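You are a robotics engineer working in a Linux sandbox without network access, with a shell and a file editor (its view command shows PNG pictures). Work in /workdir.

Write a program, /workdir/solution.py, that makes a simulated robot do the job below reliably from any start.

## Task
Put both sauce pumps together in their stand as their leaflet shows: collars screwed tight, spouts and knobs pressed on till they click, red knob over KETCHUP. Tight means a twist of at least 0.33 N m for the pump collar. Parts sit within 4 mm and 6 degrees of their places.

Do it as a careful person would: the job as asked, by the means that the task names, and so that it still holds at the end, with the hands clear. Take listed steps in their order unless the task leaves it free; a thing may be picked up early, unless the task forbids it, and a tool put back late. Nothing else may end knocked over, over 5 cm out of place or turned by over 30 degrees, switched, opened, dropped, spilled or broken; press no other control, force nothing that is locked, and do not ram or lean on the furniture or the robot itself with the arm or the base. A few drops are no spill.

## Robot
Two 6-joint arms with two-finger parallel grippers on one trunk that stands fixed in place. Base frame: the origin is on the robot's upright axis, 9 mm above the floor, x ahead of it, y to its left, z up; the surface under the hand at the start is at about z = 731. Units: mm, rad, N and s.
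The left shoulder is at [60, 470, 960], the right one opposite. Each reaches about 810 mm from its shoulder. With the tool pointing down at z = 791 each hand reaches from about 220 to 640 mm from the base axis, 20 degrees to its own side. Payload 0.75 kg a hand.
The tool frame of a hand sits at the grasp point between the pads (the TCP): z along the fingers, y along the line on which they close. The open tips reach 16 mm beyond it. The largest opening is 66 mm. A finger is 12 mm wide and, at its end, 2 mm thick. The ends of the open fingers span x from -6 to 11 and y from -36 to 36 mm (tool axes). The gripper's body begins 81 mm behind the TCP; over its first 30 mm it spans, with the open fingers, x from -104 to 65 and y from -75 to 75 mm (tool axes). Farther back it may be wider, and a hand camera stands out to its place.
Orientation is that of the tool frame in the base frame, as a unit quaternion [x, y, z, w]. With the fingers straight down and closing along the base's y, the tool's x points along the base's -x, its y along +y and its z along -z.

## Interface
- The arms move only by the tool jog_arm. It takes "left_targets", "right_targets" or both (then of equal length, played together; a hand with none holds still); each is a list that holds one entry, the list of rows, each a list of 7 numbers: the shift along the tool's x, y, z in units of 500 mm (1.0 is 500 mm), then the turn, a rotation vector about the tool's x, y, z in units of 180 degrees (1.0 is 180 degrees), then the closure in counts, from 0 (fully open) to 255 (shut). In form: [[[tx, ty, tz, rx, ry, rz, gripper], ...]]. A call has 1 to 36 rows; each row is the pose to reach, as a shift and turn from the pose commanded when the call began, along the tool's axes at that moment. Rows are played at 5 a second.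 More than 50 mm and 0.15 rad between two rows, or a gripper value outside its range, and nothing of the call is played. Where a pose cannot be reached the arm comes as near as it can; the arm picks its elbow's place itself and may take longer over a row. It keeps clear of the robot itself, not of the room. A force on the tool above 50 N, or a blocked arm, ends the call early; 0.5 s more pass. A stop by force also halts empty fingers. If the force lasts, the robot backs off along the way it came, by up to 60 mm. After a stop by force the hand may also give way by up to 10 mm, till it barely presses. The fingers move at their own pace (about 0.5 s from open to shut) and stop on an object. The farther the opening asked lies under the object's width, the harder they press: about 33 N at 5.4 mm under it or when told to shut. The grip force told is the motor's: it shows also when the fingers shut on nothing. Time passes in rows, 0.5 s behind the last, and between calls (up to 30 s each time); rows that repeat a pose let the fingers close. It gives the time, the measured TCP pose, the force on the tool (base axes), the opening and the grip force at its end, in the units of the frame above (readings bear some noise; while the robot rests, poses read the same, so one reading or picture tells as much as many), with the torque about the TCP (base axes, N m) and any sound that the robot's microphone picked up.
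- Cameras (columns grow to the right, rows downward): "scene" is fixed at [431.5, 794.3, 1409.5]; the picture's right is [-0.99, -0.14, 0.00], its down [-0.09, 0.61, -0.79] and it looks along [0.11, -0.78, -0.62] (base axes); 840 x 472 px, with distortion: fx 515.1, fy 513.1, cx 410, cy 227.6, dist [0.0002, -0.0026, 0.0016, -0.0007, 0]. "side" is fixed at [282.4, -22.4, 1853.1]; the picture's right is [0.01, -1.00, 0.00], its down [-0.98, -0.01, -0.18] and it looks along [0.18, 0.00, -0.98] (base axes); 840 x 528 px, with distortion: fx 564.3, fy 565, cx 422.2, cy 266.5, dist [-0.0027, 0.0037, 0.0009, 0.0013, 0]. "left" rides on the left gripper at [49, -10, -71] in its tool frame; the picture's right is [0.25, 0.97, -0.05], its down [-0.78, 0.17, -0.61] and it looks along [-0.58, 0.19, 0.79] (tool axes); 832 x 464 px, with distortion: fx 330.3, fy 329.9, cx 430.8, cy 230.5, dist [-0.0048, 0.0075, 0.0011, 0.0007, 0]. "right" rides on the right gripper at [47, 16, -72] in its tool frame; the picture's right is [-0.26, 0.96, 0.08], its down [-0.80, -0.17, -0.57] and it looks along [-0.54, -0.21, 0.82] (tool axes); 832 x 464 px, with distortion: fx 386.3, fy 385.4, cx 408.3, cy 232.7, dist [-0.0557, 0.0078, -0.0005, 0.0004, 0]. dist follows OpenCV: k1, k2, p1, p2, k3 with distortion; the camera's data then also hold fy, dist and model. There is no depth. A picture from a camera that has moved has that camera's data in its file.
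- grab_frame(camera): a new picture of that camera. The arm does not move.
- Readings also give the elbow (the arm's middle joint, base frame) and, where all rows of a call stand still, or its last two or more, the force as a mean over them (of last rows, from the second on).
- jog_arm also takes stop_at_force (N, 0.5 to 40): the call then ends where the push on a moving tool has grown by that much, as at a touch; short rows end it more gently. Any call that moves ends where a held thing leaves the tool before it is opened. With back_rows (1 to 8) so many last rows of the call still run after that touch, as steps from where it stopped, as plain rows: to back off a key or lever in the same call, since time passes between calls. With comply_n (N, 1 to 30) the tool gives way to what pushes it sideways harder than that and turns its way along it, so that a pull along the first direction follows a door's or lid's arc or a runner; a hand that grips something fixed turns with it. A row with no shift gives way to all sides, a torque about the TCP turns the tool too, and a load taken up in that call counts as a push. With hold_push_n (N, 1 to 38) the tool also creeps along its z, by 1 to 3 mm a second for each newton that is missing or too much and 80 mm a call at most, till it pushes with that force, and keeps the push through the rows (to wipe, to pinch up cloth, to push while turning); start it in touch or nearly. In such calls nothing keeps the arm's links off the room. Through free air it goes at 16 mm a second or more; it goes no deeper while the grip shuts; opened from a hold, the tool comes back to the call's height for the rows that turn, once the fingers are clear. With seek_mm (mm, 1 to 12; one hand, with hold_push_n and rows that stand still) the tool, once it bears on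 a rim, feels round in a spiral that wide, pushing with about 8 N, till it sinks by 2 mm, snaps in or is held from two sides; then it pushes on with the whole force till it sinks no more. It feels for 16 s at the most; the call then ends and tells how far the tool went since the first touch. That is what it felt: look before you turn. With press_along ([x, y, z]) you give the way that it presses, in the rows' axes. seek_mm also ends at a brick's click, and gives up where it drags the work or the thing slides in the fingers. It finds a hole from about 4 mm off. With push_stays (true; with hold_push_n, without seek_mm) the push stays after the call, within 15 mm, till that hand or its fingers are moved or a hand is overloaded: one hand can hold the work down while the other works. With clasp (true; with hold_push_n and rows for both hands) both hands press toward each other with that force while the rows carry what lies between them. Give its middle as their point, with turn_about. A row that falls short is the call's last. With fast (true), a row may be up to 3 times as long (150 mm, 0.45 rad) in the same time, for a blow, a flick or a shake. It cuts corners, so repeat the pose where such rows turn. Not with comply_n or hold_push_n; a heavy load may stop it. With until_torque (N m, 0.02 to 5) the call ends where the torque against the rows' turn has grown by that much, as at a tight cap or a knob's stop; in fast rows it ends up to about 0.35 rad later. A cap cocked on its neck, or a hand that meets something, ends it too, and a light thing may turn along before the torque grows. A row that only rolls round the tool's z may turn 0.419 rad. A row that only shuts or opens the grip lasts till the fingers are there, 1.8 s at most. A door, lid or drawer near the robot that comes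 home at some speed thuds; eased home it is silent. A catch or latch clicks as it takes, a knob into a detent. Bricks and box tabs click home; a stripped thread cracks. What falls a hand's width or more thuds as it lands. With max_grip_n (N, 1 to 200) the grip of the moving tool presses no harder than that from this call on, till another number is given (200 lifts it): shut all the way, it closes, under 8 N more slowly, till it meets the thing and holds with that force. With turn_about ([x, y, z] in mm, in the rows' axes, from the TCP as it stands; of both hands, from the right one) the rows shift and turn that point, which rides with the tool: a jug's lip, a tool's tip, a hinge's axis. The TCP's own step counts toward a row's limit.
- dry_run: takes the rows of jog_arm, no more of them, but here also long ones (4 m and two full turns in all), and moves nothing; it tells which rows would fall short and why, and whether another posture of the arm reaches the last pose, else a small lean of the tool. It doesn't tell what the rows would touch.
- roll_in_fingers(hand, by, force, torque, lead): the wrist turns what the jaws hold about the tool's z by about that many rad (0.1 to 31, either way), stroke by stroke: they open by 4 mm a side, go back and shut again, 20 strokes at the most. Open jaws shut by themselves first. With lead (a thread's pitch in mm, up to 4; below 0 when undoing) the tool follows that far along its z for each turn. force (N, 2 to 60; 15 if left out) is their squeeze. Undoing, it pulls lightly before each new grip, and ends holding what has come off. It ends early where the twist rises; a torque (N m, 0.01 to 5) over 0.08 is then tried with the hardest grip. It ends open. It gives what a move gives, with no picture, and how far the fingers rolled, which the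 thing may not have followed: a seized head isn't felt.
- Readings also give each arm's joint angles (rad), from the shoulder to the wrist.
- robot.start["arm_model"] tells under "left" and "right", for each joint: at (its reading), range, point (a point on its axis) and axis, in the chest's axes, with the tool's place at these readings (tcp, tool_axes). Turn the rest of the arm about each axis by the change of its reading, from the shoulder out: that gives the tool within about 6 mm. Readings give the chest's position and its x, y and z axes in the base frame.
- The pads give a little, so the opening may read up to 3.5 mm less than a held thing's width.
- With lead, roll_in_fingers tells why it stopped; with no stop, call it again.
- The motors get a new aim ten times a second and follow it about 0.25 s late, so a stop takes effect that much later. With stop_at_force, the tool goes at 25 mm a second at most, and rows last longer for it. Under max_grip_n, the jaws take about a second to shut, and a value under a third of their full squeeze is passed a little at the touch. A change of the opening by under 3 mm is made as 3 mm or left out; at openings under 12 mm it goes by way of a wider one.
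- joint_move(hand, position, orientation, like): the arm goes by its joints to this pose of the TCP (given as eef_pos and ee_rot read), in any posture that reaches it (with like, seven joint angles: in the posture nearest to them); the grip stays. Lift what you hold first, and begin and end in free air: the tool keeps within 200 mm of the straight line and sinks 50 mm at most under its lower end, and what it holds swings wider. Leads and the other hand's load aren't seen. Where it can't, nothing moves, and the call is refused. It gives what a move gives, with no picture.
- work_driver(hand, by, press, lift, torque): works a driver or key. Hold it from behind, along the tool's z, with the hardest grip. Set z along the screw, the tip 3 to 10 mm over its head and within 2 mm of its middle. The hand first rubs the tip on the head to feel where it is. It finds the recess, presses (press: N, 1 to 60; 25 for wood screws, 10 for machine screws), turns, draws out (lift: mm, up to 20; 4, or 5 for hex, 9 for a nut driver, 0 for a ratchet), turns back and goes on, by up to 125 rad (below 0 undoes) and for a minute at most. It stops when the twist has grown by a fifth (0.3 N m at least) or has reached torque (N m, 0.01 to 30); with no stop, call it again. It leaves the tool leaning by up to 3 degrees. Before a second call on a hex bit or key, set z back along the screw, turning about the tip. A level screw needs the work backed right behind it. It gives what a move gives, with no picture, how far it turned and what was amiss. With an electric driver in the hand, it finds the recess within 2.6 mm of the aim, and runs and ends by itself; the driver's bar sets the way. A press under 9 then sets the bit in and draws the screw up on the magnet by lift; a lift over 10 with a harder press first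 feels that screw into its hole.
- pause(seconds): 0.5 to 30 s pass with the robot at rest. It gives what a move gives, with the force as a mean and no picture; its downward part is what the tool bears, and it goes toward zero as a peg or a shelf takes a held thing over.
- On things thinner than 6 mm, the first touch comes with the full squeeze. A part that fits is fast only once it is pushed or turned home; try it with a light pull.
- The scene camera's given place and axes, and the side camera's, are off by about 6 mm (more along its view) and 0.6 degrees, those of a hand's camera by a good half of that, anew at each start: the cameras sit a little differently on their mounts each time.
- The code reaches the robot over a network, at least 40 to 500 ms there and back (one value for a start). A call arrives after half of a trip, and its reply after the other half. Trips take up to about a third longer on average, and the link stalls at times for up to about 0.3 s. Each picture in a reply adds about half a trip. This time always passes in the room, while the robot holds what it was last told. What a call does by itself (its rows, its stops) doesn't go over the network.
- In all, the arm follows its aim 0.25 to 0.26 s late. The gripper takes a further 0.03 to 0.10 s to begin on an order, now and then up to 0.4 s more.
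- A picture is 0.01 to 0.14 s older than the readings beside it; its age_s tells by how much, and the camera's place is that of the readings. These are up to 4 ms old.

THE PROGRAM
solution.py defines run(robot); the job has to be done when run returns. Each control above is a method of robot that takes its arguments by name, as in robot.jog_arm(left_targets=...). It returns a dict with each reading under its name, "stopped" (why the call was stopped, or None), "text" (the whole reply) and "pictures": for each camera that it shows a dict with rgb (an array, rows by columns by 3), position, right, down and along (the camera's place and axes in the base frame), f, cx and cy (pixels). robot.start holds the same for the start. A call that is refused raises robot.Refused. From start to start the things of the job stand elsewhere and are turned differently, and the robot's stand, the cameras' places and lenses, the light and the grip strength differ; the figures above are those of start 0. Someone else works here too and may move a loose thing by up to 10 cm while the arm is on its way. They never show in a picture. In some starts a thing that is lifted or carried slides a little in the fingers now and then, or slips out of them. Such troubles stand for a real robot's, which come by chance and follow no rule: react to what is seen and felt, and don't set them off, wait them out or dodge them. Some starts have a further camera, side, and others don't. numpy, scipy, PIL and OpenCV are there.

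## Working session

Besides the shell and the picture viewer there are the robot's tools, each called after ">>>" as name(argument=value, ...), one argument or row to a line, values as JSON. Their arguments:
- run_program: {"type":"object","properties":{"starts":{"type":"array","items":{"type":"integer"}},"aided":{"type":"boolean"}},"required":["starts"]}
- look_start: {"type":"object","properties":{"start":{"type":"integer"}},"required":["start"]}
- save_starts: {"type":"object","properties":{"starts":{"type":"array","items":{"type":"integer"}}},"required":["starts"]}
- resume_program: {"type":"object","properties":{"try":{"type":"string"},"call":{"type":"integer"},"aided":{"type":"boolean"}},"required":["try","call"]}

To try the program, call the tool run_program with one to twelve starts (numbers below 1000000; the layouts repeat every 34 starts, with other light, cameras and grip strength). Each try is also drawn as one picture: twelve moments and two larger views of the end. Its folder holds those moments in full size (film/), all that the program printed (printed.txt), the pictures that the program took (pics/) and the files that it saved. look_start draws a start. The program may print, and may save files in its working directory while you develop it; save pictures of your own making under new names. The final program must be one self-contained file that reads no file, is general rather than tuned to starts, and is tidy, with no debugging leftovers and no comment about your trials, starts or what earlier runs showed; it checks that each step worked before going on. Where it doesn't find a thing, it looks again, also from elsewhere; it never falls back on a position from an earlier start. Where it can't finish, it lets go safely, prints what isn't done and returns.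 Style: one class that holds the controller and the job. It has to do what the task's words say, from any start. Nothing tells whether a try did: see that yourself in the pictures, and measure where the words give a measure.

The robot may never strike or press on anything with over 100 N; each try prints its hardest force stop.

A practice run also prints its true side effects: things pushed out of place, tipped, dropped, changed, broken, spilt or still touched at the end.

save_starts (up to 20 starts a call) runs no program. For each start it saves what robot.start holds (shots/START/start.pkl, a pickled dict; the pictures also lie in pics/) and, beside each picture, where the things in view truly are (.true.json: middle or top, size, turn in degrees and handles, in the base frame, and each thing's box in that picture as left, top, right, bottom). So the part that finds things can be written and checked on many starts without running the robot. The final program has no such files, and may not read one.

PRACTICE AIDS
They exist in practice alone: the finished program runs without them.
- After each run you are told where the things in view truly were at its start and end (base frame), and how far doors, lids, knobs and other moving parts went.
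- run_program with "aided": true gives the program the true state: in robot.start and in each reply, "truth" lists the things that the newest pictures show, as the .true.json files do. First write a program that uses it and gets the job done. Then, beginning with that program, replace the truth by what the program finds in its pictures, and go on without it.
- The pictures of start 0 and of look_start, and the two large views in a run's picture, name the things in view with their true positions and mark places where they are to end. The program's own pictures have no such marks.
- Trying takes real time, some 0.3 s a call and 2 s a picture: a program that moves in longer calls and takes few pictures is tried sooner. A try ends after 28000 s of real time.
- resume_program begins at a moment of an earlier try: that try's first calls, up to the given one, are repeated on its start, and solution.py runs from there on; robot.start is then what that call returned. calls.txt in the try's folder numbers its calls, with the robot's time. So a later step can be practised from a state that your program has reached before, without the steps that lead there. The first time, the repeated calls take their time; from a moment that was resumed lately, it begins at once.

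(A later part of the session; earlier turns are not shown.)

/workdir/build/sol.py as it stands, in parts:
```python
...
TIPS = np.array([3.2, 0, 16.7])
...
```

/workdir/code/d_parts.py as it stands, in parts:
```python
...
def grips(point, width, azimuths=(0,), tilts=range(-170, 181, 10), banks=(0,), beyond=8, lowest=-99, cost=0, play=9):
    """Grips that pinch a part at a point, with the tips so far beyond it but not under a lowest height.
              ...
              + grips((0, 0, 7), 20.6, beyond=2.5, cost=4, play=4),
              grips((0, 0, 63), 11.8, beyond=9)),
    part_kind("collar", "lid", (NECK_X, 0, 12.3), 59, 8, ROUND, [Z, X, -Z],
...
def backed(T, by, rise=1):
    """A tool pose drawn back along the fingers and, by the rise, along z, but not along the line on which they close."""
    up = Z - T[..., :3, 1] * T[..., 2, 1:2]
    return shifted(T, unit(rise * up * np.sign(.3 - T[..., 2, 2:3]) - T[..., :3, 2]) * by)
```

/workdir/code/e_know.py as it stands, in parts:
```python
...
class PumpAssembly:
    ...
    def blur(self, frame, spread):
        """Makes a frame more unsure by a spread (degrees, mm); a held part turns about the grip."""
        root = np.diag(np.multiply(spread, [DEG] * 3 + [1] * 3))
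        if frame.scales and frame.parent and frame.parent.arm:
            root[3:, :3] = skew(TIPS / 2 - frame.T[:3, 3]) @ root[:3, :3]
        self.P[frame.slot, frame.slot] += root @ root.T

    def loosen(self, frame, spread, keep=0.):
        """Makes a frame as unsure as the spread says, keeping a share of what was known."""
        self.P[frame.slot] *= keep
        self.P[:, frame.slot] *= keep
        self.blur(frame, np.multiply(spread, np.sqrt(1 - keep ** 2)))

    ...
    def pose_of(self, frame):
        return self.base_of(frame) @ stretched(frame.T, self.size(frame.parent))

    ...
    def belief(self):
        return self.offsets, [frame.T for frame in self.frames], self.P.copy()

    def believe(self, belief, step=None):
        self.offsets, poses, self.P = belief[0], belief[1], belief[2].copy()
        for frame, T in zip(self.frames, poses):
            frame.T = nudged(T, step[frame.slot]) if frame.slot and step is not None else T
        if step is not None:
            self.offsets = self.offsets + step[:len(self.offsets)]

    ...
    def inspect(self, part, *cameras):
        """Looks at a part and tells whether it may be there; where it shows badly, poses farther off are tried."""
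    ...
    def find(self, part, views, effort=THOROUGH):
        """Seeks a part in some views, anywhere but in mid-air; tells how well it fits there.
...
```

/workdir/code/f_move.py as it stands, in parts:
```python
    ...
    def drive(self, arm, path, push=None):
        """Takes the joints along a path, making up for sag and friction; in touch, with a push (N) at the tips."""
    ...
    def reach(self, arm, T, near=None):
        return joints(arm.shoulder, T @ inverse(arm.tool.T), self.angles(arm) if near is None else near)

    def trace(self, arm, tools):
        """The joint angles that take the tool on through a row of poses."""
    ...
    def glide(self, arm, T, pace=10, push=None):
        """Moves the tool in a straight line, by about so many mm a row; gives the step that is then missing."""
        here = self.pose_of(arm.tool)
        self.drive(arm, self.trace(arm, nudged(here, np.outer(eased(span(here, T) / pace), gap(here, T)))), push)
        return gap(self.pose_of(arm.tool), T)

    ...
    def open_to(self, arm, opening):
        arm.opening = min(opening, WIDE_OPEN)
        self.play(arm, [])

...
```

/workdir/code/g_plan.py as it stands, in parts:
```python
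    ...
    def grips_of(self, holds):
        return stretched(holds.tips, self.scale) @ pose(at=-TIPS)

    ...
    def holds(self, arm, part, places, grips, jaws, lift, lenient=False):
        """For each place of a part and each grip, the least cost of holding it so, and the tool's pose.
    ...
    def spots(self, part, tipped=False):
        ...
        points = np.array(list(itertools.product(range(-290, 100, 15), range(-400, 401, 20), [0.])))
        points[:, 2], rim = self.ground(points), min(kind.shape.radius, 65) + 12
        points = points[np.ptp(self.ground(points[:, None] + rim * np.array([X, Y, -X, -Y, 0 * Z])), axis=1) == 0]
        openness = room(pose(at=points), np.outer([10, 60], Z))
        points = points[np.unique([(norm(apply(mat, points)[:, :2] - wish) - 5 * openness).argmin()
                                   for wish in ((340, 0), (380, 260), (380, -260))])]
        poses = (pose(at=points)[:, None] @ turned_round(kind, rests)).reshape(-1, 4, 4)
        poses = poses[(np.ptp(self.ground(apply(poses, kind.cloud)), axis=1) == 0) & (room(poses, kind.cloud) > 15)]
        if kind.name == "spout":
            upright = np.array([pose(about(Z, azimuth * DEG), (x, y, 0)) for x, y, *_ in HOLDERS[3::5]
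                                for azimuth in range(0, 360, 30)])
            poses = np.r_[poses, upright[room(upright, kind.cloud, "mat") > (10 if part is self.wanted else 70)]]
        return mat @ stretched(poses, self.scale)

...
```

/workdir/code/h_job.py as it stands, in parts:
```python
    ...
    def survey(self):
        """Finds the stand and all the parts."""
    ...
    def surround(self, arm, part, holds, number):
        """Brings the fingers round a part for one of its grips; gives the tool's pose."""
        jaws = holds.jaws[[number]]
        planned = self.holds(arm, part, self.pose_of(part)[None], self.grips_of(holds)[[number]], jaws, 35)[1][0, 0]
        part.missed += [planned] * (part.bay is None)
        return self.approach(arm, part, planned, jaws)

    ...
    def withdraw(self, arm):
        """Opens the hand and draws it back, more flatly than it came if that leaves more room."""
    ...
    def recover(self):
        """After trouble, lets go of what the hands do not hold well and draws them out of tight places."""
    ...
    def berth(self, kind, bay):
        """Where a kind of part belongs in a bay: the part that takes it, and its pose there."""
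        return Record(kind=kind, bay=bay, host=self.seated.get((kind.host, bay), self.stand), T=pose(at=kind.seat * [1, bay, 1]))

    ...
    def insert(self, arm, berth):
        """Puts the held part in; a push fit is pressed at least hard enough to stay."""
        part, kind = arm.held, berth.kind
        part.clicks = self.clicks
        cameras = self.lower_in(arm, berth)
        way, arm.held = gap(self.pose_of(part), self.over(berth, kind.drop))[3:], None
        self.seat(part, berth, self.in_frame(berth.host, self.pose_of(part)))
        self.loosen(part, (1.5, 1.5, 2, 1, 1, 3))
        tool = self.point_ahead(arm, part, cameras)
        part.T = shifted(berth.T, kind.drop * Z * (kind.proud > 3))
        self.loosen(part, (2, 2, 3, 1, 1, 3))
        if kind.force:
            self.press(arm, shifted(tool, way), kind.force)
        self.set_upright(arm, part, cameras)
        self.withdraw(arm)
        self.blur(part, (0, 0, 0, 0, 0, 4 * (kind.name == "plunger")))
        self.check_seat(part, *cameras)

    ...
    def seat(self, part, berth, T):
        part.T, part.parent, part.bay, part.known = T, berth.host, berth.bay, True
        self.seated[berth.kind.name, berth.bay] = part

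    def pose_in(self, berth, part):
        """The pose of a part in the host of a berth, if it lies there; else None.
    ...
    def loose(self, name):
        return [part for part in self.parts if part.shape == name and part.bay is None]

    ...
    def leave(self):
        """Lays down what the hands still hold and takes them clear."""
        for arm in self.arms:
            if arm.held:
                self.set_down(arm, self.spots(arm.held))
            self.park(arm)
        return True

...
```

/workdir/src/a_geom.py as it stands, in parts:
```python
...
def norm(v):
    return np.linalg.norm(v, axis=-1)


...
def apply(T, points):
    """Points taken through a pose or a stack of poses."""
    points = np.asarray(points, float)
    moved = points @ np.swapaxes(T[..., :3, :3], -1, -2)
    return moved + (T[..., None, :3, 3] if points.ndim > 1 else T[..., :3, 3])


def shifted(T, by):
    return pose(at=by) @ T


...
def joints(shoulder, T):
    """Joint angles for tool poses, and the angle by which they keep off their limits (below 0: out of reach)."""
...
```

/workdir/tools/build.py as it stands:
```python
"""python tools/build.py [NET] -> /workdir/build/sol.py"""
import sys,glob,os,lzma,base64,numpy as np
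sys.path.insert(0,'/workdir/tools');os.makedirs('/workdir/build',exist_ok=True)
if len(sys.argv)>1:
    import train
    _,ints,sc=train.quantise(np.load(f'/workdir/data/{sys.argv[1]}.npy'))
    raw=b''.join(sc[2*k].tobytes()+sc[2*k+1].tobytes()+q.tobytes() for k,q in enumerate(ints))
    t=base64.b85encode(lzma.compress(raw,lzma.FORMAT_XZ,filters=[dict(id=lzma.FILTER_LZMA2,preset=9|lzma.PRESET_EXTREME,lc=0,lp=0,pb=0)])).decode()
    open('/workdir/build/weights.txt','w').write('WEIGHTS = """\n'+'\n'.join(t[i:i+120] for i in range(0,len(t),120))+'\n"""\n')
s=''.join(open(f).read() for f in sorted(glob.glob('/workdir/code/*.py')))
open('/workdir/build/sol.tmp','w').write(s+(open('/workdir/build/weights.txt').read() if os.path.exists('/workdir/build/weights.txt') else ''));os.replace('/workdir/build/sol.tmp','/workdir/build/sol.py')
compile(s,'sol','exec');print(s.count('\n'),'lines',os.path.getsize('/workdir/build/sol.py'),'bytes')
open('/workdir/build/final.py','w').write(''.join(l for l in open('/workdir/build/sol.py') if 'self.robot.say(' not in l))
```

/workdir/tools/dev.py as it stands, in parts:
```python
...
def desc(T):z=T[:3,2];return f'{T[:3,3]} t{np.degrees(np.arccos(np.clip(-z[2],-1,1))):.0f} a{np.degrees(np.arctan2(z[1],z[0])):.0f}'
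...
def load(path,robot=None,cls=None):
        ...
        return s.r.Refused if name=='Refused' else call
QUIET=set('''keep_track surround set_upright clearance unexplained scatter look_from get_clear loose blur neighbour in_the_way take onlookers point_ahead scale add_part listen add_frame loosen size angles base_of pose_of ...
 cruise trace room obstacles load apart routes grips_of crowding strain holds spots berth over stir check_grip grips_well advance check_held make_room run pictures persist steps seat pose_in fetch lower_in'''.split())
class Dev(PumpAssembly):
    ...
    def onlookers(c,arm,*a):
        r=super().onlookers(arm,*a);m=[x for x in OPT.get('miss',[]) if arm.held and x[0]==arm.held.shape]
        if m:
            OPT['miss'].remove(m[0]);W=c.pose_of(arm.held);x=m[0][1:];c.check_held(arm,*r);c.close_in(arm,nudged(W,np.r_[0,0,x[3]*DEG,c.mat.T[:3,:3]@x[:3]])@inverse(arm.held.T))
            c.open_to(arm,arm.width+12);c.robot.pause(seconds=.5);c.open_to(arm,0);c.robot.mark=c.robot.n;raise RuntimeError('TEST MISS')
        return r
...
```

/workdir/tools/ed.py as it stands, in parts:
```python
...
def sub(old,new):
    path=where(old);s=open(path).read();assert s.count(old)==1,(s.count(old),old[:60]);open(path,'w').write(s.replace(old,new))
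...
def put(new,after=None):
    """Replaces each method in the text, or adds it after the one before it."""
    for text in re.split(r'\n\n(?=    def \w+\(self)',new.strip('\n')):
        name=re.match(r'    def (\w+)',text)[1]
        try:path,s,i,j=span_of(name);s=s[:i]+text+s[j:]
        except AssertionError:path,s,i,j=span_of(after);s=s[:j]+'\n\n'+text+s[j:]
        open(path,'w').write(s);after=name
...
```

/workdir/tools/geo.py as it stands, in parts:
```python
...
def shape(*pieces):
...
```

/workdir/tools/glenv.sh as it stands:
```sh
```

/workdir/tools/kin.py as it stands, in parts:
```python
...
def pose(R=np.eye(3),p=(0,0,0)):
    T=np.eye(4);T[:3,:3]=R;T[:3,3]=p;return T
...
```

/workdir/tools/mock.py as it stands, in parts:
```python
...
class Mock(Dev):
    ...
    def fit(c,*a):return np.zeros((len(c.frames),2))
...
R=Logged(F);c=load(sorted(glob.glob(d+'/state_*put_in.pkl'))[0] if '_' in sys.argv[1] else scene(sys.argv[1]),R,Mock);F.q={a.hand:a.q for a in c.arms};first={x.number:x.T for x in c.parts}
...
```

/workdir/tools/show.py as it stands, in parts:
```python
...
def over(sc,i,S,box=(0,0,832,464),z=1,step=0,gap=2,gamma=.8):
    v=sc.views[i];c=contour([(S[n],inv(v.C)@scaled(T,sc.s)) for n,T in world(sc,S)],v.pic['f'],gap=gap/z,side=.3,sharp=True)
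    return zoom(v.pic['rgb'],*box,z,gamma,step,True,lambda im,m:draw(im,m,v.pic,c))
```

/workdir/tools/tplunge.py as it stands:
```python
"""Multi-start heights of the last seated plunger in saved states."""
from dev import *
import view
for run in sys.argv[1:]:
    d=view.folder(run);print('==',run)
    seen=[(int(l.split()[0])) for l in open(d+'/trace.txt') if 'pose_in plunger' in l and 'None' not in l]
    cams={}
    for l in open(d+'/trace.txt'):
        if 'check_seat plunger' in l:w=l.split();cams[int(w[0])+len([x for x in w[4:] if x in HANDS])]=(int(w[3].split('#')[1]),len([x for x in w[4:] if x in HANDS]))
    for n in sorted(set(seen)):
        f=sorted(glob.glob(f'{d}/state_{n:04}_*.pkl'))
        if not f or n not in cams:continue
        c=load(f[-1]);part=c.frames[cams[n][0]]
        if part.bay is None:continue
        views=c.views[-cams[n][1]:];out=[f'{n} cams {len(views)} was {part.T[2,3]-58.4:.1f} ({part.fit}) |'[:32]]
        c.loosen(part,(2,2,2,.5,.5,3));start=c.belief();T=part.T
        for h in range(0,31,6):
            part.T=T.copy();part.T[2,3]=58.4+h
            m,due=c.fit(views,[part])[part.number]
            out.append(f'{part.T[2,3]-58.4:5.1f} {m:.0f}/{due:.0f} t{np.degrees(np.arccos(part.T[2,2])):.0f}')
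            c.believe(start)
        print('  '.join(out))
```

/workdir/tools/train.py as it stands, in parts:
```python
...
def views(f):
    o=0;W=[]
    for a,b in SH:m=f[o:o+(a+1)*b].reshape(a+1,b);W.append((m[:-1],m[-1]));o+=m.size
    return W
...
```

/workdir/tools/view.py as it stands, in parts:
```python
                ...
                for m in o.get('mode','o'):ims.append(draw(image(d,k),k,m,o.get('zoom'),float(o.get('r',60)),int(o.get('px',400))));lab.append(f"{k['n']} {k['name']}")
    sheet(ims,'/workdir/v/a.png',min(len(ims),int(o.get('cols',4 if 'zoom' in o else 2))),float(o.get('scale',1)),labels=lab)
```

```bash
cd /workdir && . tools/env.sh; cp -r code bak/code_040; cat tools/ed.py; sed -n 80,200p tools/dev.py
```

```text
import re,glob
def where(t):
    f=[p for p in sorted(glob.glob('/workdir/code/*.py')) if t in open(p).read()];assert len(f)==1,(t[:70],f);return f[0]
def sub(old,new):
    path=where(old);s=open(path).read();assert s.count(old)==1,(s.count(old),old[:60]);open(path,'w').write(s.replace(old,new))
def span_of(name):
    path=where(f'    def {name}(self');s=open(path).read();i=s.index(f'    def {name}(self');m=re.search(r'\n\n(?=    def |    # ---|    @|\ndef |\Z)|\n\Z',s[i:]);return path,s,i,i+m.start()
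def put(new,after=None):
    """Replaces each method in the text, or adds it after the one before it."""
    for text in re.split(r'\n\n(?=    def \w+\(self)',new.strip('\n')):
        name=re.match(r'    def (\w+)',text)[1]
        try:path,s,i,j=span_of(name);s=s[:i]+text+s[j:]
        except AssertionError:path,s,i,j=span_of(after);s=s[:j]+'\n\n'+text+s[j:]
        open(path,'w').write(s);after=name
def drop(name):
    path,s,i,j=span_of(name);open(path,'w').write(s[:i]+s[j+2:])
class Dev(PumpAssembly):
    def steps(c):return [(k,b) for k,b in super().steps() if not((k.name,b) in c.seated and c.seated[k.name,b].home) and k.name not in OPT.get('skip',[]) and b*OPT.get('bay',0)>=0]
    def persist(c,times,step,*a):return True if step==c.survey and c.surveyed else super().persist(times,step,*a)
    def onlookers(c,arm,*a):
        r=super().onlookers(arm,*a);m=[x for x in OPT.get('miss',[]) if arm.held and x[0]==arm.held.shape]
        if m:
            OPT['miss'].remove(m[0]);W=c.pose_of(arm.held);x=m[0][1:];c.check_held(arm,*r);c.close_in(arm,nudged(W,np.r_[0,0,x[3]*DEG,c.mat.T[:3,:3]@x[:3]])@inverse(arm.held.T))
            c.open_to(arm,arm.width+12);c.robot.pause(seconds=.5);c.open_to(arm,0);c.robot.mark=c.robot.n;raise RuntimeError('TEST MISS')
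        return r
    def take_in(c,pictures,*a,**k):
        t=time.process_time();r=super().take_in(pictures,*a,**k);R=c.robot
        frames=[(f.shape,c.pose_of(f),c.size(f),getattr(f,'fit',None),f.number,bool(f.parent and f.parent.arm)) for f in c.frames if f.shape and f.known]
        for name,v in zip(pictures,c.views[-len(pictures):]):
            pickle.dump(dict(n=R.pic.get(name,0),name=name,pic={k:x for k,x in pictures[name].items() if k!='rgb'},labels=cv2.imencode('.png',v.labels)[1],C=c.pose_of(v.camera),frames=frames,truth=R.truth,
                             offsets=c.offsets,tools={a.hand:(c.pose_of(a.tool),float(a.width),c.angles(a)) for a in c.arms}),R.looks)
        R.looks.flush();R.fits={p.number:p.fit for p in c.parts};R.say('look',*pictures,f'stand {r:.2f}',' '.join(f'{p.kind.name[:3]}{p.number}:{p.fit:.2f}' for p in c.parts if p.fit is not None and (p.fit<.6 or p.parent.arm or p is getattr(c,'focus',None))),f'({time.process_time()-t:.1f}s)',
                              *[f'held {pdesc(c.pose_of(a.held))}' for a in c.arms if a.held]);return r
def traced(name):
    f=getattr(PumpAssembly,name)
    def g(c,*a,**k):
        R=c.robot
        if name in OPT.get('keep',['put_in','insert','screw','seek','set_down','pick','push_home','recover']):
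            vs=c.views;c.views=[Record(**{**vars(v),'rgb':None}) for v in vs] if c.seated else vs;save(c,f'state_{R.n:04}_{name}.pkl');c.views=vs
        if name=='approach':c.focus=a[1]
        if name in('put_in','screw','push_home'):
            R.mark=R.n;R.say('real',round((time.time()-R.began)/60,1))
            if name=='put_in' and a[0].name==OPT.get('until'):raise SystemExit('dev end')
        leaf=name in('glide','open_to','travel','hop','find','plan','choose','redness','inspect')
        if not leaf and name!='close_in':R.say(name,*map(short,a),*[f'{x}={short(y)}' for x,y in k.items()])
        R.depth+=1;t=time.process_time()
        try:r=f(c,*a,**k)
        except Exception as e:R.say('xx',name,repr(e)[:200]);raise
        finally:R.depth-=1
        t=time.process_time()-t;t=f'({t:.1f}s)' if t>.3 else ''
        if name=='glide':e=gap(a[1],c.pose_of(a[0].tool));R.say(name,a[0].hand,desc(a[1]),'err',e[3:],np.degrees(e[:3]),'F',a[0].force,'Mz',a[0].moment[2],'w',a[0].width,*map(short,k.values()))
        elif name=='open_to':R.say(name,a[0].hand,short(float(a[1])),'->',a[0].width)
        elif name in('travel','hop'):R.say(name,a[0].hand,desc(c.pose_of(a[0].tool)),'err',gap(links(a[0].shoulder,a[1])[3],c.base_of(a[0].tool))[3:] if a[1:] else '',t)
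        elif name=='find':R.say(name,short(a[0]),f'{a[0].fit:.2f}',pdesc(c.pose_of(a[0])),t)
        elif name=='inspect':
            if a[0].fit is not None and a[0].fit!=R.fits.get(a[0].number):R.say('refit',short(a[0]),f'{a[0].fit:.2f}',pdesc(c.pose_of(a[0])),t)
        elif leaf:R.say(name,*map(short,a),'->',short(r),t)
        elif r is not None and name not in('carry',) and not(name in('close_in','watch') and r):R.say(' ->',short(r))
        return r
    return g
OPT=json.load(open('/workdir/dev.json')) if os.path.exists('/workdir/dev.json') else {}
if '_start' in os.getcwd():OPT.update(OPT.get('per',{}).get(os.getcwd().split('_start')[1].split('_')[0],{}))
for n,f in vars(PumpAssembly).items():
    if callable(f) and n not in QUIET and n not in OPT.get('quiet',[]) and not n.startswith('_') and not isinstance(f,staticmethod):setattr(Dev,n,traced(n))
def run(robot):
    t0=time.process_time();open('code.py.txt','w').write(open('/workdir/build/sol.py').read().split('\nWEIGHTS = ')[0])
    if robot.start.get('time',0)>0:
        here=os.getcwd().split('_start')[1].split('_')[0]
        path=[p for p in OPT['states'] if p.split('_start')[1].split('/')[0].split('_')[0]==here][0];R=Logged(robot,int(path.split('state_')[1][:4]));c=load('/workdir/runs/'+path,R,Dev)
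    else:R=Logged(robot);c=Dev(R)
    R.c=c
    try:
        if OPT.get('script'):exec(open('/workdir/'+OPT['script']).read(),{**globals(),'c':c,'R':R})
        else:c.run()
    except SystemExit as e:R.say(e);print(e)
    except Exception:R.say(traceback.format_exc());print(traceback.format_exc()[-400:])
    save(c,f'state_{R.n:04}_end.pkl');print(f'calls {R.n} time {R.t:.0f} cpu {time.process_time()-t0:.0f} seated {len(c.seated)}')
```

```bash
cd /workdir && . tools/env.sh; python - <<'E'
from ed import *
put('''
    def gauge(self, plunger, views):
        """Finds how high a plunger stands in its barrel by fits from several heights, as the rod's sides match at any."""
        self.loosen(plunger, (2, 2, 2, .5, .5, 3))
        start, tries = self.belief(), []
        for plunger.T in shifted(plunger.T, np.outer(np.arange(0, 31, 5) + plunger.kind.seat[2] - plunger.T[2, 3], Z)):
            matched, due = self.fit(views, [plunger])[plunger.number]
            tries.append((matched - due / 4, matched / max(due, 20), self.belief()))
            self.believe(start)
        _, plunger.fit, best = max(tries, key=lambda found: found[0])
        self.believe(best)
        return plunger.fit > FAINT
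''',after='inspect')
E
grep -n "shows = self.inspect" code/h_job.py; python tools/tplunge.py 037_264 030_233 030_218 030_204 040_285 040_331 2>&1 | cut -c1-200
```

```text
371:        shows = self.inspect(part, *cameras)
== 037_264
451 cams 2 was -0.5 (0.851851851   -0.6 46/54 t0   -0.5 47/54 t0   12.0 41/70 t0   18.0 37/84 t1   24.0 31/98 t0   30.0 23/105 t0
== 030_233
359 cams 2 was -1.1 (0.76) |   -0.9 41/50 t1   -0.5 42/50 t1   11.9 39/64 t1   15.0 41/71 t1   23.9 26/90 t1   29.9 27/95 t1
406 cams 2 was -0.8 (0.622641509   -0.5 35/55 t1   -0.2 33/55 t1   11.8 25/71 t2   17.6 28/71 t2   21.8 23/79 t1   30.4 18/89 t2
== 030_218
437 cams 2 was -1.7 (0.872727272   -1.7 46/55 t0   -1.6 44/55 t0   10.8 44/72 t1   18.1 39/86 t1   24.0 28/95 t1   28.6 27/102 t1
492 cams 2 was -1.5 (0.679245283   -1.3 38/53 t1   -1.0 41/53 t2   12.9 30/65 t2   17.8 24/78 t1   23.9 19/81 t2   29.8 18/88 t1
== 030_204
410 cams 2 was -2.2 (0.875) |   -2.0 43/47 t1    1.9 43/52 t1   12.0 37/63 t1   19.5 37/78 t1   23.9 29/85 t1   30.0 26/95 t2
461 cams 2 was -1.2 (0.685185185   -0.7 39/54 t1   -0.4 39/55 t1   10.3 34/70 t1   16.5 34/83 t1   24.1 23/92 t1   30.0 16/98 t1
== 040_285
404 cams 2 was -1.0 (0.912280701   -1.0 53/57 t0   -0.8 53/56 t0   11.4 47/71 t0   13.8 48/73 t0   23.0 34/96 t0   31.9 29/107 t0
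439 cams 2 was -1.2 (0.888888888   -1.5 49/54 t1   -0.9 46/54 t1   10.0 44/72 t1   17.2 36/80 t2   20.0 36/90 t2   30.1 23/97 t2
== 040_331
418 cams 2 was -0.6 (0.910714285   -0.6 52/56 t1   -0.5 53/57 t1   12.0 40/72 t2   18.5 38/86 t2   23.8 28/100 t2   29.9 22/104 t2
452 cams 2 was -0.5 (0.826923076   -0.5 43/52 t1   -0.4 43/52 t1   12.0 34/72 t1   16.4 33/82 t1   20.6 30/90 t1   29.6 20/96 t1
```

```bash
cd /workdir && . tools/env.sh; python - <<'E'
from ed import *
sub('''        self.believe(best)
        return plunger.fit > FAINT''','''        self.believe(best)''')
sub('''        self.blur(part, (0, 0, 0, 0, 0, 4 * (kind.name == "plunger")))
''','')
sub('''        shows = self.inspect(part, *cameras)
        if kind.name in HIDDEN:
            astray = (self.find(part, self.views[-len(cameras):]) > PLAIN
                      and norm((self.pose_of(part) - self.over(berth, kind.mouth))[:3, 3]) < 150)
            T = self.pose_in(berth, part) if astray else berth.T
        else:
            T = self.pose_in(berth, part) if shows or self.find(part, self.views[-len(cameras):]) else None
''','''        shows, views = self.inspect(part, *cameras), self.views[-len(cameras):]
        if shows and kind.name == "plunger":
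            self.gauge(part, views)
        if kind.name in HIDDEN:
            astray = self.find(part, views) > PLAIN and norm((self.pose_of(part) - self.over(berth, kind.mouth))[:3, 3]) < 150
            T = self.pose_in(berth, part) if astray else berth.T
        else:
            T = self.pose_in(berth, part) if shows or self.find(part, views) else None
''')
sub('''        if kind.name == "spout":
            cameras = self.onlookers(arm, self.pose_of(part)[:3, 3] + 30 * Z, self.reach(arm, np.array([tool, backed(tool, 42)]))[0])''','''        if arm.grasp:
            cameras = self.onlookers(arm, apply(tool, TIPS) - 8 * Z, self.reach(arm, np.array([tool, backed(tool, 42)]))[0])''')
E
sed -i "s/QUIET=set('''keep_track/QUIET=set('''gauge keep_track/" tools/dev.py; python tools/build.py
cat > tools/x_rod.py <<'E'
def main(c,R):
    c.survey();out=open('rod.txt','w',1)
    for tilt,beyond in [(30,9),(30,3),(30,16),(30,24),(50,9),(50,3),(50,16),(50,24),(10,9),(10,18),(40,32),(30,9)]:
        R.mark=R.n
        rows=grips((0,0,63),11.8,tilts=(tilt,),beyond=beyond)[:1]
        h=Record(**dict(zip(("tips","jaws","costs"),map(np.array,zip(*rows)))))
        opts=[(c.holds(a,p,c.pose_of(p)[None],c.grips_of(h),h.jaws,35)[0].min(),i,a,p) for i,(a,p) in enumerate(itertools.product(c.arms,c.loose('plunger'))) if p.known and p.T[2,2]>.9]
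        cost,_,arm,part=min(opts)
        if not np.isfinite(cost):print(tilt,beyond,'unreachable',file=out);continue
        try:
            part.missed=[];tool=c.surround(arm,part,h,0);part.missed=[];c.open_to(arm,0);w=float(arm.width);tool=c.pose_of(arm.tool);log=[]
            for force in range(15,42,3):
                was=(c.pose_of(arm.tool)-tool)[2,3]
                c.glide(arm,shifted(tool,(was-3)*Z),3,-force*Z);z=(c.pose_of(arm.tool)-tool)[2,3];log.append(f'{z:.0f}/{arm.force[2]:.0f}')
                if z<-6:break
            easing=np.outer(np.r_[force-8:0:-5,0,0],-Z);c.drive(arm,c.trace(arm,[shifted(tool,z*Z)]*len(easing)),easing)
            print(tilt,beyond,'w',w,'aim',force,*log[-4:],file=out);c.withdraw(arm)
        except RuntimeError as e:print(tilt,beyond,e,file=out);c.recover()
    c.leave()
main(c,R)
E
echo '{"minutes":12,"patience":240,"script":"tools/x_rod.py"}' > dev.json; cat solution.py
```

```text
2306 lines 687067 bytes
import sys
sys.path[:0] = ['/workdir/tools']


def run(robot):
    import dev
    dev.run(robot)
```

>>> run_program(
  starts=[294,266,298,149],
  aided=true,
)

```text
start 294: the program ran to its end; ended at 304 s after 181 calls; force stops 0; side effects: none; picture: runs/041_start294/film.png
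truly, at the start (base frame, mm): drip pan middle [448.0, 210.0, 751.0], turned -93.0 degrees; drip grate middle [454.0, -288.0, 752.0], turned 91.0 degrees; pump barrel middle [422.0, 82.0, 789.0], turned 135.0 degrees; valve ball middle [560.0, 157.0, 752.0], turned 126.0 degrees; pump spring middle [490.0, 125.0, 768.0], turned -29.0 degrees; pump plunger middle [441.0, 329.0, 778.0], turned -33.0 degrees; sauce jar middle [637.0, 162.0, 787.0], turned 30.0 degrees; pump lid middle [635.0, 295.0, 756.0], turned 107.0 degrees; pump barrel middle [424.0, -133.0, 789.0], turned 122.0 degrees; valve ball middle [518.0, -326.0, 752.0], turned 151.0 degrees; pump spring middle [559.0, -166.0, 768.0], turned -28.0 degrees; pump plunger middle [551.0, -383.0, 778.0], turned 110.0 degrees; sauce jar middle [639.0, -216.0, 787.0], turned -6.0 degrees; pump lid middle [677.0, -342.0, 756.0], turned -174.0 degrees; pump collar middle [415.0, 6.0, 757.0], turned 25.0 degrees; pump spout middle [522.0, 337.0, 751.0], turned 2.0 degrees
truly, at the end (base frame, mm): drip pan middle [448.0, 210.0, 751.0], turned -93.0 degrees; drip grate middle [454.0, -288.0, 752.0], turned 91.0 degrees; pump barrel middle [422.0, 82.0, 789.0], turned 135.0 degrees; valve ball middle [560.0, 157.0, 752.0], turned 126.0 degrees; pump spring middle [490.0, 125.0, 768.0], turned -29.0 degrees; pump plunger middle [441.0, 329.0, 778.0], turned -33.0 degrees; sauce jar middle [637.0, 162.0, 787.0], turned 30.0 degrees; pump lid middle [635.0, 295.0, 756.0], turned 107.0 degrees; pump barrel middle [424.0, -133.0, 789.0], turned 122.0 degrees; valve ball middle [518.0, -326.0, 752.0], turned 151.0 degrees; pump spring middle [559.0, -166.0, 768.0], turned -28.0 degrees; pump plunger middle [561.0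, -382.0, 778.0], turned 96.0 degrees; sauce jar middle [639.0, -216.0, 787.0], turned -6.0 degrees; pump lid middle [677.0, -342.0, 756.0], turned -174.0 degrees; pump collar middle [415.0, 6.0, 757.0], turned 25.0 degrees; pump spout middle [522.0, 337.0, 751.0], turned 2.0 degrees
calls 181 time 304 cpu 57 seated 0

start 266: the program ran to its end; ended at 275 s after 165 calls; force stops 0; side effects: none; picture: runs/041_start266/film.png
truly, at the start (base frame, mm): drip pan middle [430.0, 243.0, 751.0], turned 94.0 degrees; drip grate middle [466.0, -273.0, 752.0], turned 94.0 degrees; pump barrel middle [422.0, -63.0, 791.0], turned -74.0 degrees; valve ball middle [501.0, 306.0, 752.0], turned -79.0 degrees; pump spring middle [491.0, 266.0, 769.0], turned 16.0 degrees; pump plunger middle [537.0, 246.0, 780.0], turned -121.0 degrees; sauce jar middle [632.0, 187.0, 789.0], turned 124.0 degrees; pump lid middle [622.0, 319.0, 756.0], turned 175.0 degrees; pump barrel middle [516.0, -160.0, 791.0], turned -96.0 degrees; valve ball middle [530.0, -328.0, 756.0], turned -86.0 degrees; pump spring middle [585.0, -241.0, 769.0], turned -80.0 degrees; pump plunger middle [461.0, -405.0, 780.0], turned 86.0 degrees; sauce jar middle [663.0, -175.0, 789.0], turned 111.0 degrees; pump lid middle [679.0, -354.0, 756.0], turned 63.0 degrees; pump collar middle [513.0, 164.0, 757.0], turned 97.0 degrees; pump spout middle [518.0, 336.0, 751.0], turned 171.0 degrees
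truly, at the end (base frame, mm): drip pan middle [430.0, 243.0, 751.0], turned 94.0 degrees; drip grate middle [466.0, -273.0, 752.0], turned 94.0 degrees; pump barrel middle [422.0, -63.0, 791.0], turned -74.0 degrees; valve ball middle [501.0, 306.0, 752.0], turned -79.0 degrees; pump spring middle [491.0, 266.0, 769.0], turned 16.0 degrees; pump plunger middle [538.0, 247.0, 780.0], turned -130.0 degrees; sauce jar middle [632.0, 187.0, 789.0], turned 124.0 degrees; pump lid middle [622.0, 319.0, 756.0], turned 175.0 degrees; pump barrel middle [516.0, -160.0, 791.0], turned -96.0 degrees; valve ball middle [530.0, -328.0, 756.0], turned -86.0 degrees; pump spring middle [585.0, -241.0, 769.0], turned -80.0 degrees; pump plunger middle [462.0, -403.0, 780.0], turned 90.0 degrees; sauce jar middle [663.0, -175.0, 789.0], turned 111.0 degrees; pump lid middle [679.0, -354.0, 756.0], turned 63.0 degrees; pump collar middle [513.0, 164.0, 757.0], turned 97.0 degrees; pump spout middle [518.0, 336.0, 751.0], turned 171.0 degrees
calls 165 time 275 cpu 55 seated 0

start 298: the program ran to its end; ended at 375 s after 237 calls; force stops 1, the hardest at 50 N; side effects: sp plunger k is still touched; picture: runs/041_start298/film.png
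truly, at the start (base frame, mm): drip pan middle [400.0, 195.0, 757.0], turned 95.0 degrees; drip grate middle [444.0, -304.0, 758.0], turned 87.0 degrees; pump barrel middle [524.0, 120.0, 796.0], turned -70.0 degrees; valve ball middle [520.0, 280.0, 758.0], turned -102.0 degrees; pump spring middle [510.0, 218.0, 774.0], turned 176.0 degrees; pump plunger middle [518.0, 181.0, 785.0], turned 93.0 degrees; sauce jar middle [614.0, 146.0, 794.0], turned -146.0 degrees; pump lid middle [616.0, 272.0, 763.0], turned 94.0 degrees; pump barrel middle [397.0, 8.0, 796.0], turned -111.0 degrees; valve ball middle [395.0, -242.0, 749.0], turned -91.0 degrees; pump spring middle [500.0, -306.0, 774.0], turned 82.0 degrees; pump plunger middle [428.0, -431.0, 785.0], turned 124.0 degrees; sauce jar middle [625.0, -243.0, 794.0], turned -81.0 degrees; pump lid middle [653.0, -370.0, 763.0], turned -156.0 degrees; pump collar middle [472.0, 114.0, 763.0], turned -95.0 degrees; pump spout middle [498.0, 341.0, 757.0], turned -20.0 degrees
truly, at the end (base frame, mm): drip pan middle [400.0, 194.0, 757.0], turned 95.0 degrees; drip grate middle [444.0, -304.0, 758.0], turned 87.0 degrees; pump barrel middle [524.0, 120.0, 796.0], turned -70.0 degrees; valve ball middle [520.0, 280.0, 758.0], turned -102.0 degrees; pump spring middle [511.0, 217.0, 774.0], turned 176.0 degrees; pump plunger middle [520.0, 180.0, 785.0], turned 92.0 degrees; sauce jar middle [615.0, 146.0, 794.0], turned -146.0 degrees; pump lid middle [617.0, 272.0, 763.0], turned 94.0 degrees; pump barrel middle [398.0, 7.0, 796.0], turned -111.0 degrees; valve ball middle [395.0, -242.0, 749.0], turned -91.0 degrees; pump spring middle [501.0, -307.0, 774.0], turned 82.0 degrees; pump plunger middle [434.0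, -431.0, 785.0], turned 121.0 degrees; sauce jar middle [626.0, -243.0, 794.0], turned -81.0 degrees; pump lid middle [654.0, -371.0, 763.0], turned -156.0 degrees; pump collar middle [473.0, 114.0, 763.0], turned -95.0 degrees; pump spout middle [499.0, 341.0, 757.0], turned -20.0 degrees
dev limit
calls 237 time 375 cpu 46 seated 0

start 149: the program ran to its end; ended at 314 s after 186 calls; force stops 0; side effects: none; picture: runs/041_start149/film.png
truly, at the start (base frame, mm): drip pan middle [397.0, 197.0, 761.0], turned 79.0 degrees; drip grate middle [402.0, -297.0, 763.0], turned -95.0 degrees; pump barrel middle [482.0, 115.0, 801.0], turned -156.0 degrees; valve ball middle [494.0, 316.0, 763.0], turned 93.0 degrees; pump spring middle [558.0, 244.0, 779.0], turned -151.0 degrees; pump plunger middle [554.0, 181.0, 790.0], turned 86.0 degrees; sauce jar middle [624.0, 139.0, 799.0], turned -148.0 degrees; pump lid middle [654.0, 275.0, 767.0], turned -92.0 degrees; pump barrel middle [476.0, -186.0, 801.0], turned -24.0 degrees; valve ball middle [451.0, -236.0, 763.0], turned 166.0 degrees; pump spring middle [440.0, -368.0, 779.0], turned 139.0 degrees; pump plunger middle [474.0, -408.0, 790.0], turned -7.0 degrees; sauce jar middle [635.0, -239.0, 799.0], turned 173.0 degrees; pump lid middle [604.0, -404.0, 767.0], turned 179.0 degrees; pump collar middle [378.0, -16.0, 765.0], turned -175.0 degrees; pump spout middle [566.0, 336.0, 757.0], turned 5.0 degrees
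truly, at the end (base frame, mm): drip pan middle [396.0, 197.0, 761.0], turned 80.0 degrees; drip grate middle [402.0, -297.0, 763.0], turned -95.0 degrees; pump barrel middle [481.0, 115.0, 801.0], turned -156.0 degrees; valve ball middle [493.0, 316.0, 763.0], turned 93.0 degrees; pump spring middle [558.0, 244.0, 779.0], turned -151.0 degrees; pump plunger middle [547.0, 188.0, 791.0], turned 87.0 degrees; sauce jar middle [624.0, 139.0, 799.0], turned -148.0 degrees; pump lid middle [654.0, 275.0, 767.0], turned -92.0 degrees; pump barrel middle [476.0, -186.0, 801.0], turned -24.0 degrees; valve ball middle [451.0, -236.0, 763.0], turned 166.0 degrees; pump spring middle [440.0, -368.0, 779.0], turned 139.0 degrees; pump plunger middle [473.0, -407.0, 790.0], turned -8.0 degrees; sauce jar middle [634.0, -239.0, 799.0], turned 173.0 degrees; pump lid middle [604.0, -404.0, 767.0], turned 179.0 degrees; pump collar middle [377.0, -16.0, 765.0], turned -174.0 degrees; pump spout middle [566.0, 336.0, 757.0], turned 5.0 degrees
calls 186 time 314 cpu 67 seated 0
```

```bash
cd /workdir && . tools/env.sh; for d in runs/041_*; do echo $d; cat $d/rod.txt; done
```

```text
runs/041_start149
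30 9 w 10.4 aim 27 -1/21 -1/24 -3/26 -12/24
30 3 w 10.4 aim 24 -1/21 -2/21 -3/23 -9/23
30 16 w 10.4 aim 24 -1/19 -1/21 -2/23 -8/23
30 24 w 9.6 aim 24 -1/19 -2/21 -4/22 -9/26
50 9 w 10.0 aim 36 -1/32 -2/34 -3/36 -9/33
50 3 w 10.4 aim 24 -1/21 -2/23 -3/23 -7/23
50 16 w 10.0 aim 21 -2/19 -4/20 -7/23
50 24 w 7.8 aim 21 -2/20 -4/21 -8/20
10 9 the plunger has moved
10 18 w 10.0 aim 21 -1/21 -3/23 -6/23
40 32 w 6.7 aim 27 -4/21 -5/24 -6/28 -8/27
30 9 w 10.4 aim 27 -1/24 -2/25 -4/23 -8/26
runs/041_start266
30 9 w 10.4 aim 21 0/21 -3/22 -9/20
30 3 w 10.4 aim 18 -3/17 -8/19
30 16 w 10.0 aim 18 -3/18 -7/19
30 24 w 7.8 aim 21 -3/17 -5/20 -11/21
50 9 w 10.4 aim 24 -1/23 -3/26 -5/27 -7/26
50 3 w 10.4 aim 21 -2/21 -5/21 -12/19
50 16 w 10.4 aim 18 -2/19 -8/19
50 24 w 7.8 aim 18 -3/16 -6/19
10 9 w 10.7 aim 18 -3/18 -9/18
10 18 w 10.4 aim 18 -2/18 -8/17
40 32 w 7.0 aim 15 -6/15
30 9 w 10.4 aim 18 -5/18 -10/18
runs/041_start294
30 9 w 9.9 aim 21 -2/19 -4/22 -7/22
30 3 w 9.9 aim 24 -2/21 -2/22 -3/22 -8/25
30 16 w 9.9 aim 21 -1/20 -3/21 -8/21
30 24 w 9.0 aim 21 -4/16 -5/22 -7/26
50 9 w 9.9 aim 27 -1/22 -2/25 -5/25 -8/27
50 3 w 9.7 aim 30 -1/26 -3/28 -4/31 -22/20
50 16 w 9.4 aim 21 -1/21 -3/22 -9/21
50 24 w 7.1 aim 21 -2/20 -5/21 -11/21
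10 9 w 9.9 aim 21 -1/21 -4/20 -11/21
10 18 w 9.9 aim 21 -2/21 -4/22 -10/20
40 32 w 6.3 aim 21 -2/19 -5/21 -7/25
30 9 w 9.9 aim 24 -0/20 -1/22 -2/24 -6/23
runs/041_start298
30 9 w 10.1 aim 39 0/35 0/40 0/39 0/41
30 3 w 10.1 aim 39 -0/33 -0/35 -0/38 -0/42
30 16 w 9.7 aim 39 0/38 -0/39 -0/41 -0/43
30 24 w 9.9 aim 39 0/38 -1/41 -1/42 -1/42
50 9 w 10.1 aim 39 -1/36 -1/41 -1/47 -1/44
50 3 w 10.1 aim 39 -1/38 -1/42 -1/43 -1/44
50 16 w 10.1 aim 39 -1/39 -2/44 -2/44 -2/46
50 24 w 7.8 aim 39 -1/39 -1/40 -1/42 -1/46
10 9 w 10.1 aim 39 0/34 0/37 0/38 0/42
10 18 w 10.1 aim 39 -0/33 -0/35 -0/41 -0/43
40 32 the right arm was stopped in row 3 (right hand): the force on the tool passed its limit at 50 N (the readings are from after the stop); the commanded pose is now the measured one
```

```bash
cd /workdir && . tools/env.sh; python - <<'E'
from ed import *
sub('''              grips((0, 0, 63), 11.8, beyond=9)),''','''              sum((grips((0, 0, 63), 11.8, tilts=(tilt,), cost=abs(tilt - 52) / 4) for tilt in range(0, 71, 5)), [])),''')
E
python tools/build.py; cat > /tmp/t.py <<'E'
from dev import *
import glob
for d in sorted(glob.glob('/workdir/runs/040_*')):
    f=sorted(glob.glob(d+'/state_*_screw.pkl'))[0];c=load(f)
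    for k in [k for k in c.seated if k[0]=='collar']:c.seated[k].known=False
    out=[]
    for bay in (1,-1):
        part=c.seated['plunger',bay];kind=part.kind;pushes=kind.pushes
        for h in (5,25):
            part.T=pose(at=kind.seat+h*Z);places=np.array([c.pose_of(part),c.over(c.berth(kind,bay),-5)])
            costs=[c.holds(arm,part,places,c.grips_of(pushes),pushes.jaws,35) for arm in c.arms]
            tot=[(x[0][0]+x[0][1].clip(None,30))/2+pushes.costs for x in costs];a,n=np.unravel_index(np.argmin(tot),np.shape(tot))
            out.append(f'{np.min(tot):.1f} {desc(costs[a][1][0,n]).split("]")[1]} q4 {joints(c.arms[a].shoulder,costs[a][1][0,n])[0][4]:.2f}')
    print(d[-3:],c.mat.T[:2,3],' | '.join(out))
E
python /tmp/t.py
```

```text
2306 lines 687136 bytes
259 [595.3 -26.9] 1.1  t50 a-51 q4 0.54 | 1.1  t50 a-51 q4 0.58 | 1.3  t50 a6 q4 0.68 | 1.3  t50 a6 q4 0.71
266 [591.4 -12.9] 1.2  t50 a-58 q4 0.59 | 1.2  t50 a-58 q4 0.63 | 1.2  t50 a16 q4 0.57 | 1.2  t50 a16 q4 0.61
282 [602.4   3.9] 1.2  t50 a-14 q4 0.64 | 1.2  t50 a-14 q4 0.68 | 1.2  t50 a17 q4 0.63 | 1.1  t50 a17 q4 0.67
285 [549.8 -48.3] 1.2  t50 a-19 q4 0.64 | 1.2  t50 a-64 q4 0.65 | 1.4  t50 a-4 q4 0.82 | 1.4  t50 a-4 q4 0.85
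286 [546.8 -54.2] 1.2  t50 a-11 q4 0.77 | 1.2  t50 a-26 q4 0.54 | 1.4  t50 a-10 q4 0.92 | 1.4  t50 a5 q4 0.65
289 [590.  -70.4] 1.1  t50 a-45 q4 0.56 | 1.1  t50 a-45 q4 0.61 | 1.4  t50 a1 q4 0.68 | 1.3  t50 a1 q4 0.71
294 [583.5 -39.5] 1.1  t49 a36 q4 0.53 | 1.1  t49 a36 q4 0.58 | 1.3  t49 a4 q4 0.73 | 1.3  t49 a4 q4 0.76
295 [548.1 -27.8] 1.2  t50 a28 q4 0.54 | 1.2  t50 a58 q4 0.55 | 1.4  t49 a-5 q4 0.88 | 1.4  t50 a10 q4 0.61
296 [556.1 -12.9] 1.1  t50 a35 q4 0.56 | 1.1  t50 a50 q4 0.57 | 1.3  t50 a4 q4 0.76 | 1.3  t50 a64 q4 0.64
298 [558.4 -47. ] 1.2  t50 a21 q4 0.63 | 1.2  t50 a51 q4 0.50 | 1.4  t49 a5 q4 0.67 | 1.3  t49 a5 q4 0.70
302 [535.   64.6] 1.4  t50 a4 q4 0.79 | 1.4  t50 a4 q4 0.82 | 1.2  t50 a22 q4 0.63 | 1.2  t50 a22 q4 0.66
331 [563.3  33.7] 1.3  t50 a3 q4 0.82 | 1.3  t50 a-13 q4 0.57 | 1.1  t50 a-25 q4 0.64 | 1.1  t50 a-40 q4 0.53
```

```bash
cd /workdir && . tools/env.sh; ls runs/040_*/film.png; cat tools/finals.py; cat tools/sumup.py
```

```text
runs/040_start259/film.png
runs/040_start266/film.png
runs/040_start282/film.png
runs/040_start285/film.png
runs/040_start286/film.png
runs/040_start289/film.png
runs/040_start294/film.png
runs/040_start295/film.png
runs/040_start296/film.png
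runs/040_start298/film.png
runs/040_start302/film.png
runs/040_start331/film.png
"""python tools/finals.py GLOB.. : offsets of seated parts at the end (estimate), and true pan/grate offsets"""
from dev import *
import view
for d in sum((sorted(glob.glob('runs/'+g+'*')) for g in sys.argv[1:]),[]):
    f=glob.glob(d+'/state_*end.pkl')
    if not f:continue
    c=load(f[0]);o=[]
    if ('grate',0) not in c.seated:continue
    first={l.split()[3]:l.split('[')[1].split(']')[0].split()[3:5] for l in open(d+'/trace.txt') if ' pose_in ' in l}
    for k in('pan','grate'):
        p=c.seated[k,0];o.append(f"{k} {' '.join(first[k])} -> {(p.T[:3,3]-p.kind.seat)[:2]}")
    g=c.in_frame(c.stand,c.pose_of(p))[:2,3]-(TRAY_X,0)
    w=max((norm((p.T[:3,3]-p.kind.seat*[1,p.bay,1])[:2]),p.shape) for p in c.seated.values() if p.shape not in LONG) if len(c.seated)>2 else (0,'')
    print(d[5:8],d[14:],*o,'in stand',g,f'{norm(g):.1f} | {w[1]} {w[0]:.1f} stand',c.stand.T[:2,3],round(heading(c.stand.T)/DEG,1))
"""python tools/sumup.py RUN.. : calls and seconds per part, troubles"""
import sys,re,view
for run in sys.argv[1:]:
    L=[l for l in open(view.folder(run)+'/trace.txt')];marks=[];o=[]
    for l in L:
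        w=l.split()
        if len(w)<3 or not w[0].isdigit():continue
        if w[2] in('put_in','screw'):marks.append([int(w[0]),float(w[1]),(w[3] if w[2]=='put_in' else w[2])[:4],[]])
        elif marks and w[2]=='xx' and (not marks[-1][3] or marks[-1][3][-1][0]!=w[0]):marks[-1][3].append((w[0],re.sub(r"RuntimeError|the |[()'\"]",'',' '.join(w[4:]))[:38]))
        elif marks and w[2] in('set_down','seek','wiggle','REFUSED'):marks[-1][2]+={'set_down':'*','seek':'?','wiggle':'~','REFUSED':'R'}[w[2]]
        if 'thud' in l or 'crack' in l:marks[-1][3].append((w[0],'THUD'))
        if w[2]=='real':real=w[3]
        end=[int(w[0]),float(w[1])]
    print(run,f'[{end[0]} calls {end[1]:.0f}s {real}min]',' '.join(f"{a[2]}@{a[0]}"+''.join(f' <{n} {t}>' for n,t in a[3][:4])+(f' +{len(a[3])-4}' if len(a[3])>4 else '') for a in marks))
```

```bash
cd /workdir && . tools/env.sh; python tools/finals.py 040; cat > tools/ends.py <<'E'
"""python tools/ends.py RUNPREFIX [half]: the large end views of each try in one sheet"""
import sys,glob,cv2,numpy as np
tiles=[]
for d in sorted(glob.glob('/workdir/runs/'+sys.argv[1]+'*')):
    im=cv2.imread(d+'/film.png');t=im[620:980,:640] if len(sys.argv)<3 else im[620:980,640:]
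    t=t.copy();cv2.putText(t,d[-3:],(5,25),0,.8,(0,0,255),2);tiles.append(t)
while len(tiles)%3:tiles.append(0*tiles[0])
cv2.imwrite('/workdir/v/a.png',np.vstack([np.hstack(tiles[i:i+3]) for i in range(0,len(tiles),3)]))
E
python tools/ends.py 040
```

```text
040 259 pan -0.3 -0.2 -> [ 0.3 -0.8] grate -0.7 -0.7 -> [-0.7 -0.8] in stand [-0.4 -1.6] 1.7 | lid 2.1 stand [-2.3 -1.4] -1.2
040 266 pan -0.1 -0.7 -> [-0.1 -1. ] grate -1. 0.5 -> [-0.1  0.3] in stand [-0.2 -0.7] 0.8 | jar 3.1 stand [ 1.4 -0.7] 0.0
040 282 pan 0.7 -0. -> [-0.7 -0.7] grate -2.6 1. -> [-1.6  0.9] in stand [-2.3  0.2] 2.3 | lid 1.6 stand [-1.6  0.2] -0.6
040 285 pan 0.2 -0.3 -> [ 0.1 -0. ] grate -0.9 0.1 -> [-0.4  0.1] in stand [-0.2  0. ] 0.2 | jar 1.8 stand [ 0.6 -0.5] 0.1
040 286 pan 0.5 -0.9 -> [-0.4 -1.2] grate -1.6 -0.4 -> [-1.1 -0.3] in stand [-1.5 -1.5] 2.1 | lid 1.2 stand [0.1 0.1] -0.1
040 289 pan 0. 0.1 -> [0.5 0. ] grate -0.5 -0.2 -> [ 0.5 -0.7] in stand [ 1.  -0.7] 1.2 | lid 2.3 stand [ 0.5 -0.2] -0.1
040 294 pan 0.4 -0.5 -> [-0.3 -0.5] grate -2.7 0.7 -> [-1.6  1. ] in stand [-1.9  0.5] 2.0 | jar 2.3 stand [ 9.1 -0.7] 3.7
040 295 pan 0.2 -0.8 -> [-0.4 -1. ] grate -1.3 -0.3 -> [-0.9 -0.8] in stand [-1.3 -1.9] 2.2 | lid 1.5 stand [ 0.5 -0. ] -0.1
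040 296 pan 0.6 -0.1 -> [ 1.3 -0.7] grate 0.1 -0.2 -> [0.4 0.1] in stand [ 1.8 -0.6] 1.8 | jar 1.6 stand [ 0.4 -0. ] 0.2
040 298 pan -0.2 1.4 -> [-0.2  1.2] grate -1.3 0.5 -> [-0.5  0.9] in stand [-0.7  2.1] 2.2 | lid 1.6 stand [0.3 0. ] -0.2
040 302 pan 0.4 -0.1 -> [ 0.3 -0.2] grate -0.9 0.9 -> [-0.7  1. ] in stand [-0.4  0.8] 0.9 | lid 1.2 stand [0.7 0. ] 0.2
040 331 pan 0.4 -0.3 -> [-0.3 -0.7] grate -1.7 -0.2 -> [-0.6 -0.7] in stand [-0.9 -1.3] 1.6 | jar 1.5 stand [-0.1 -0.3] -0.1
```

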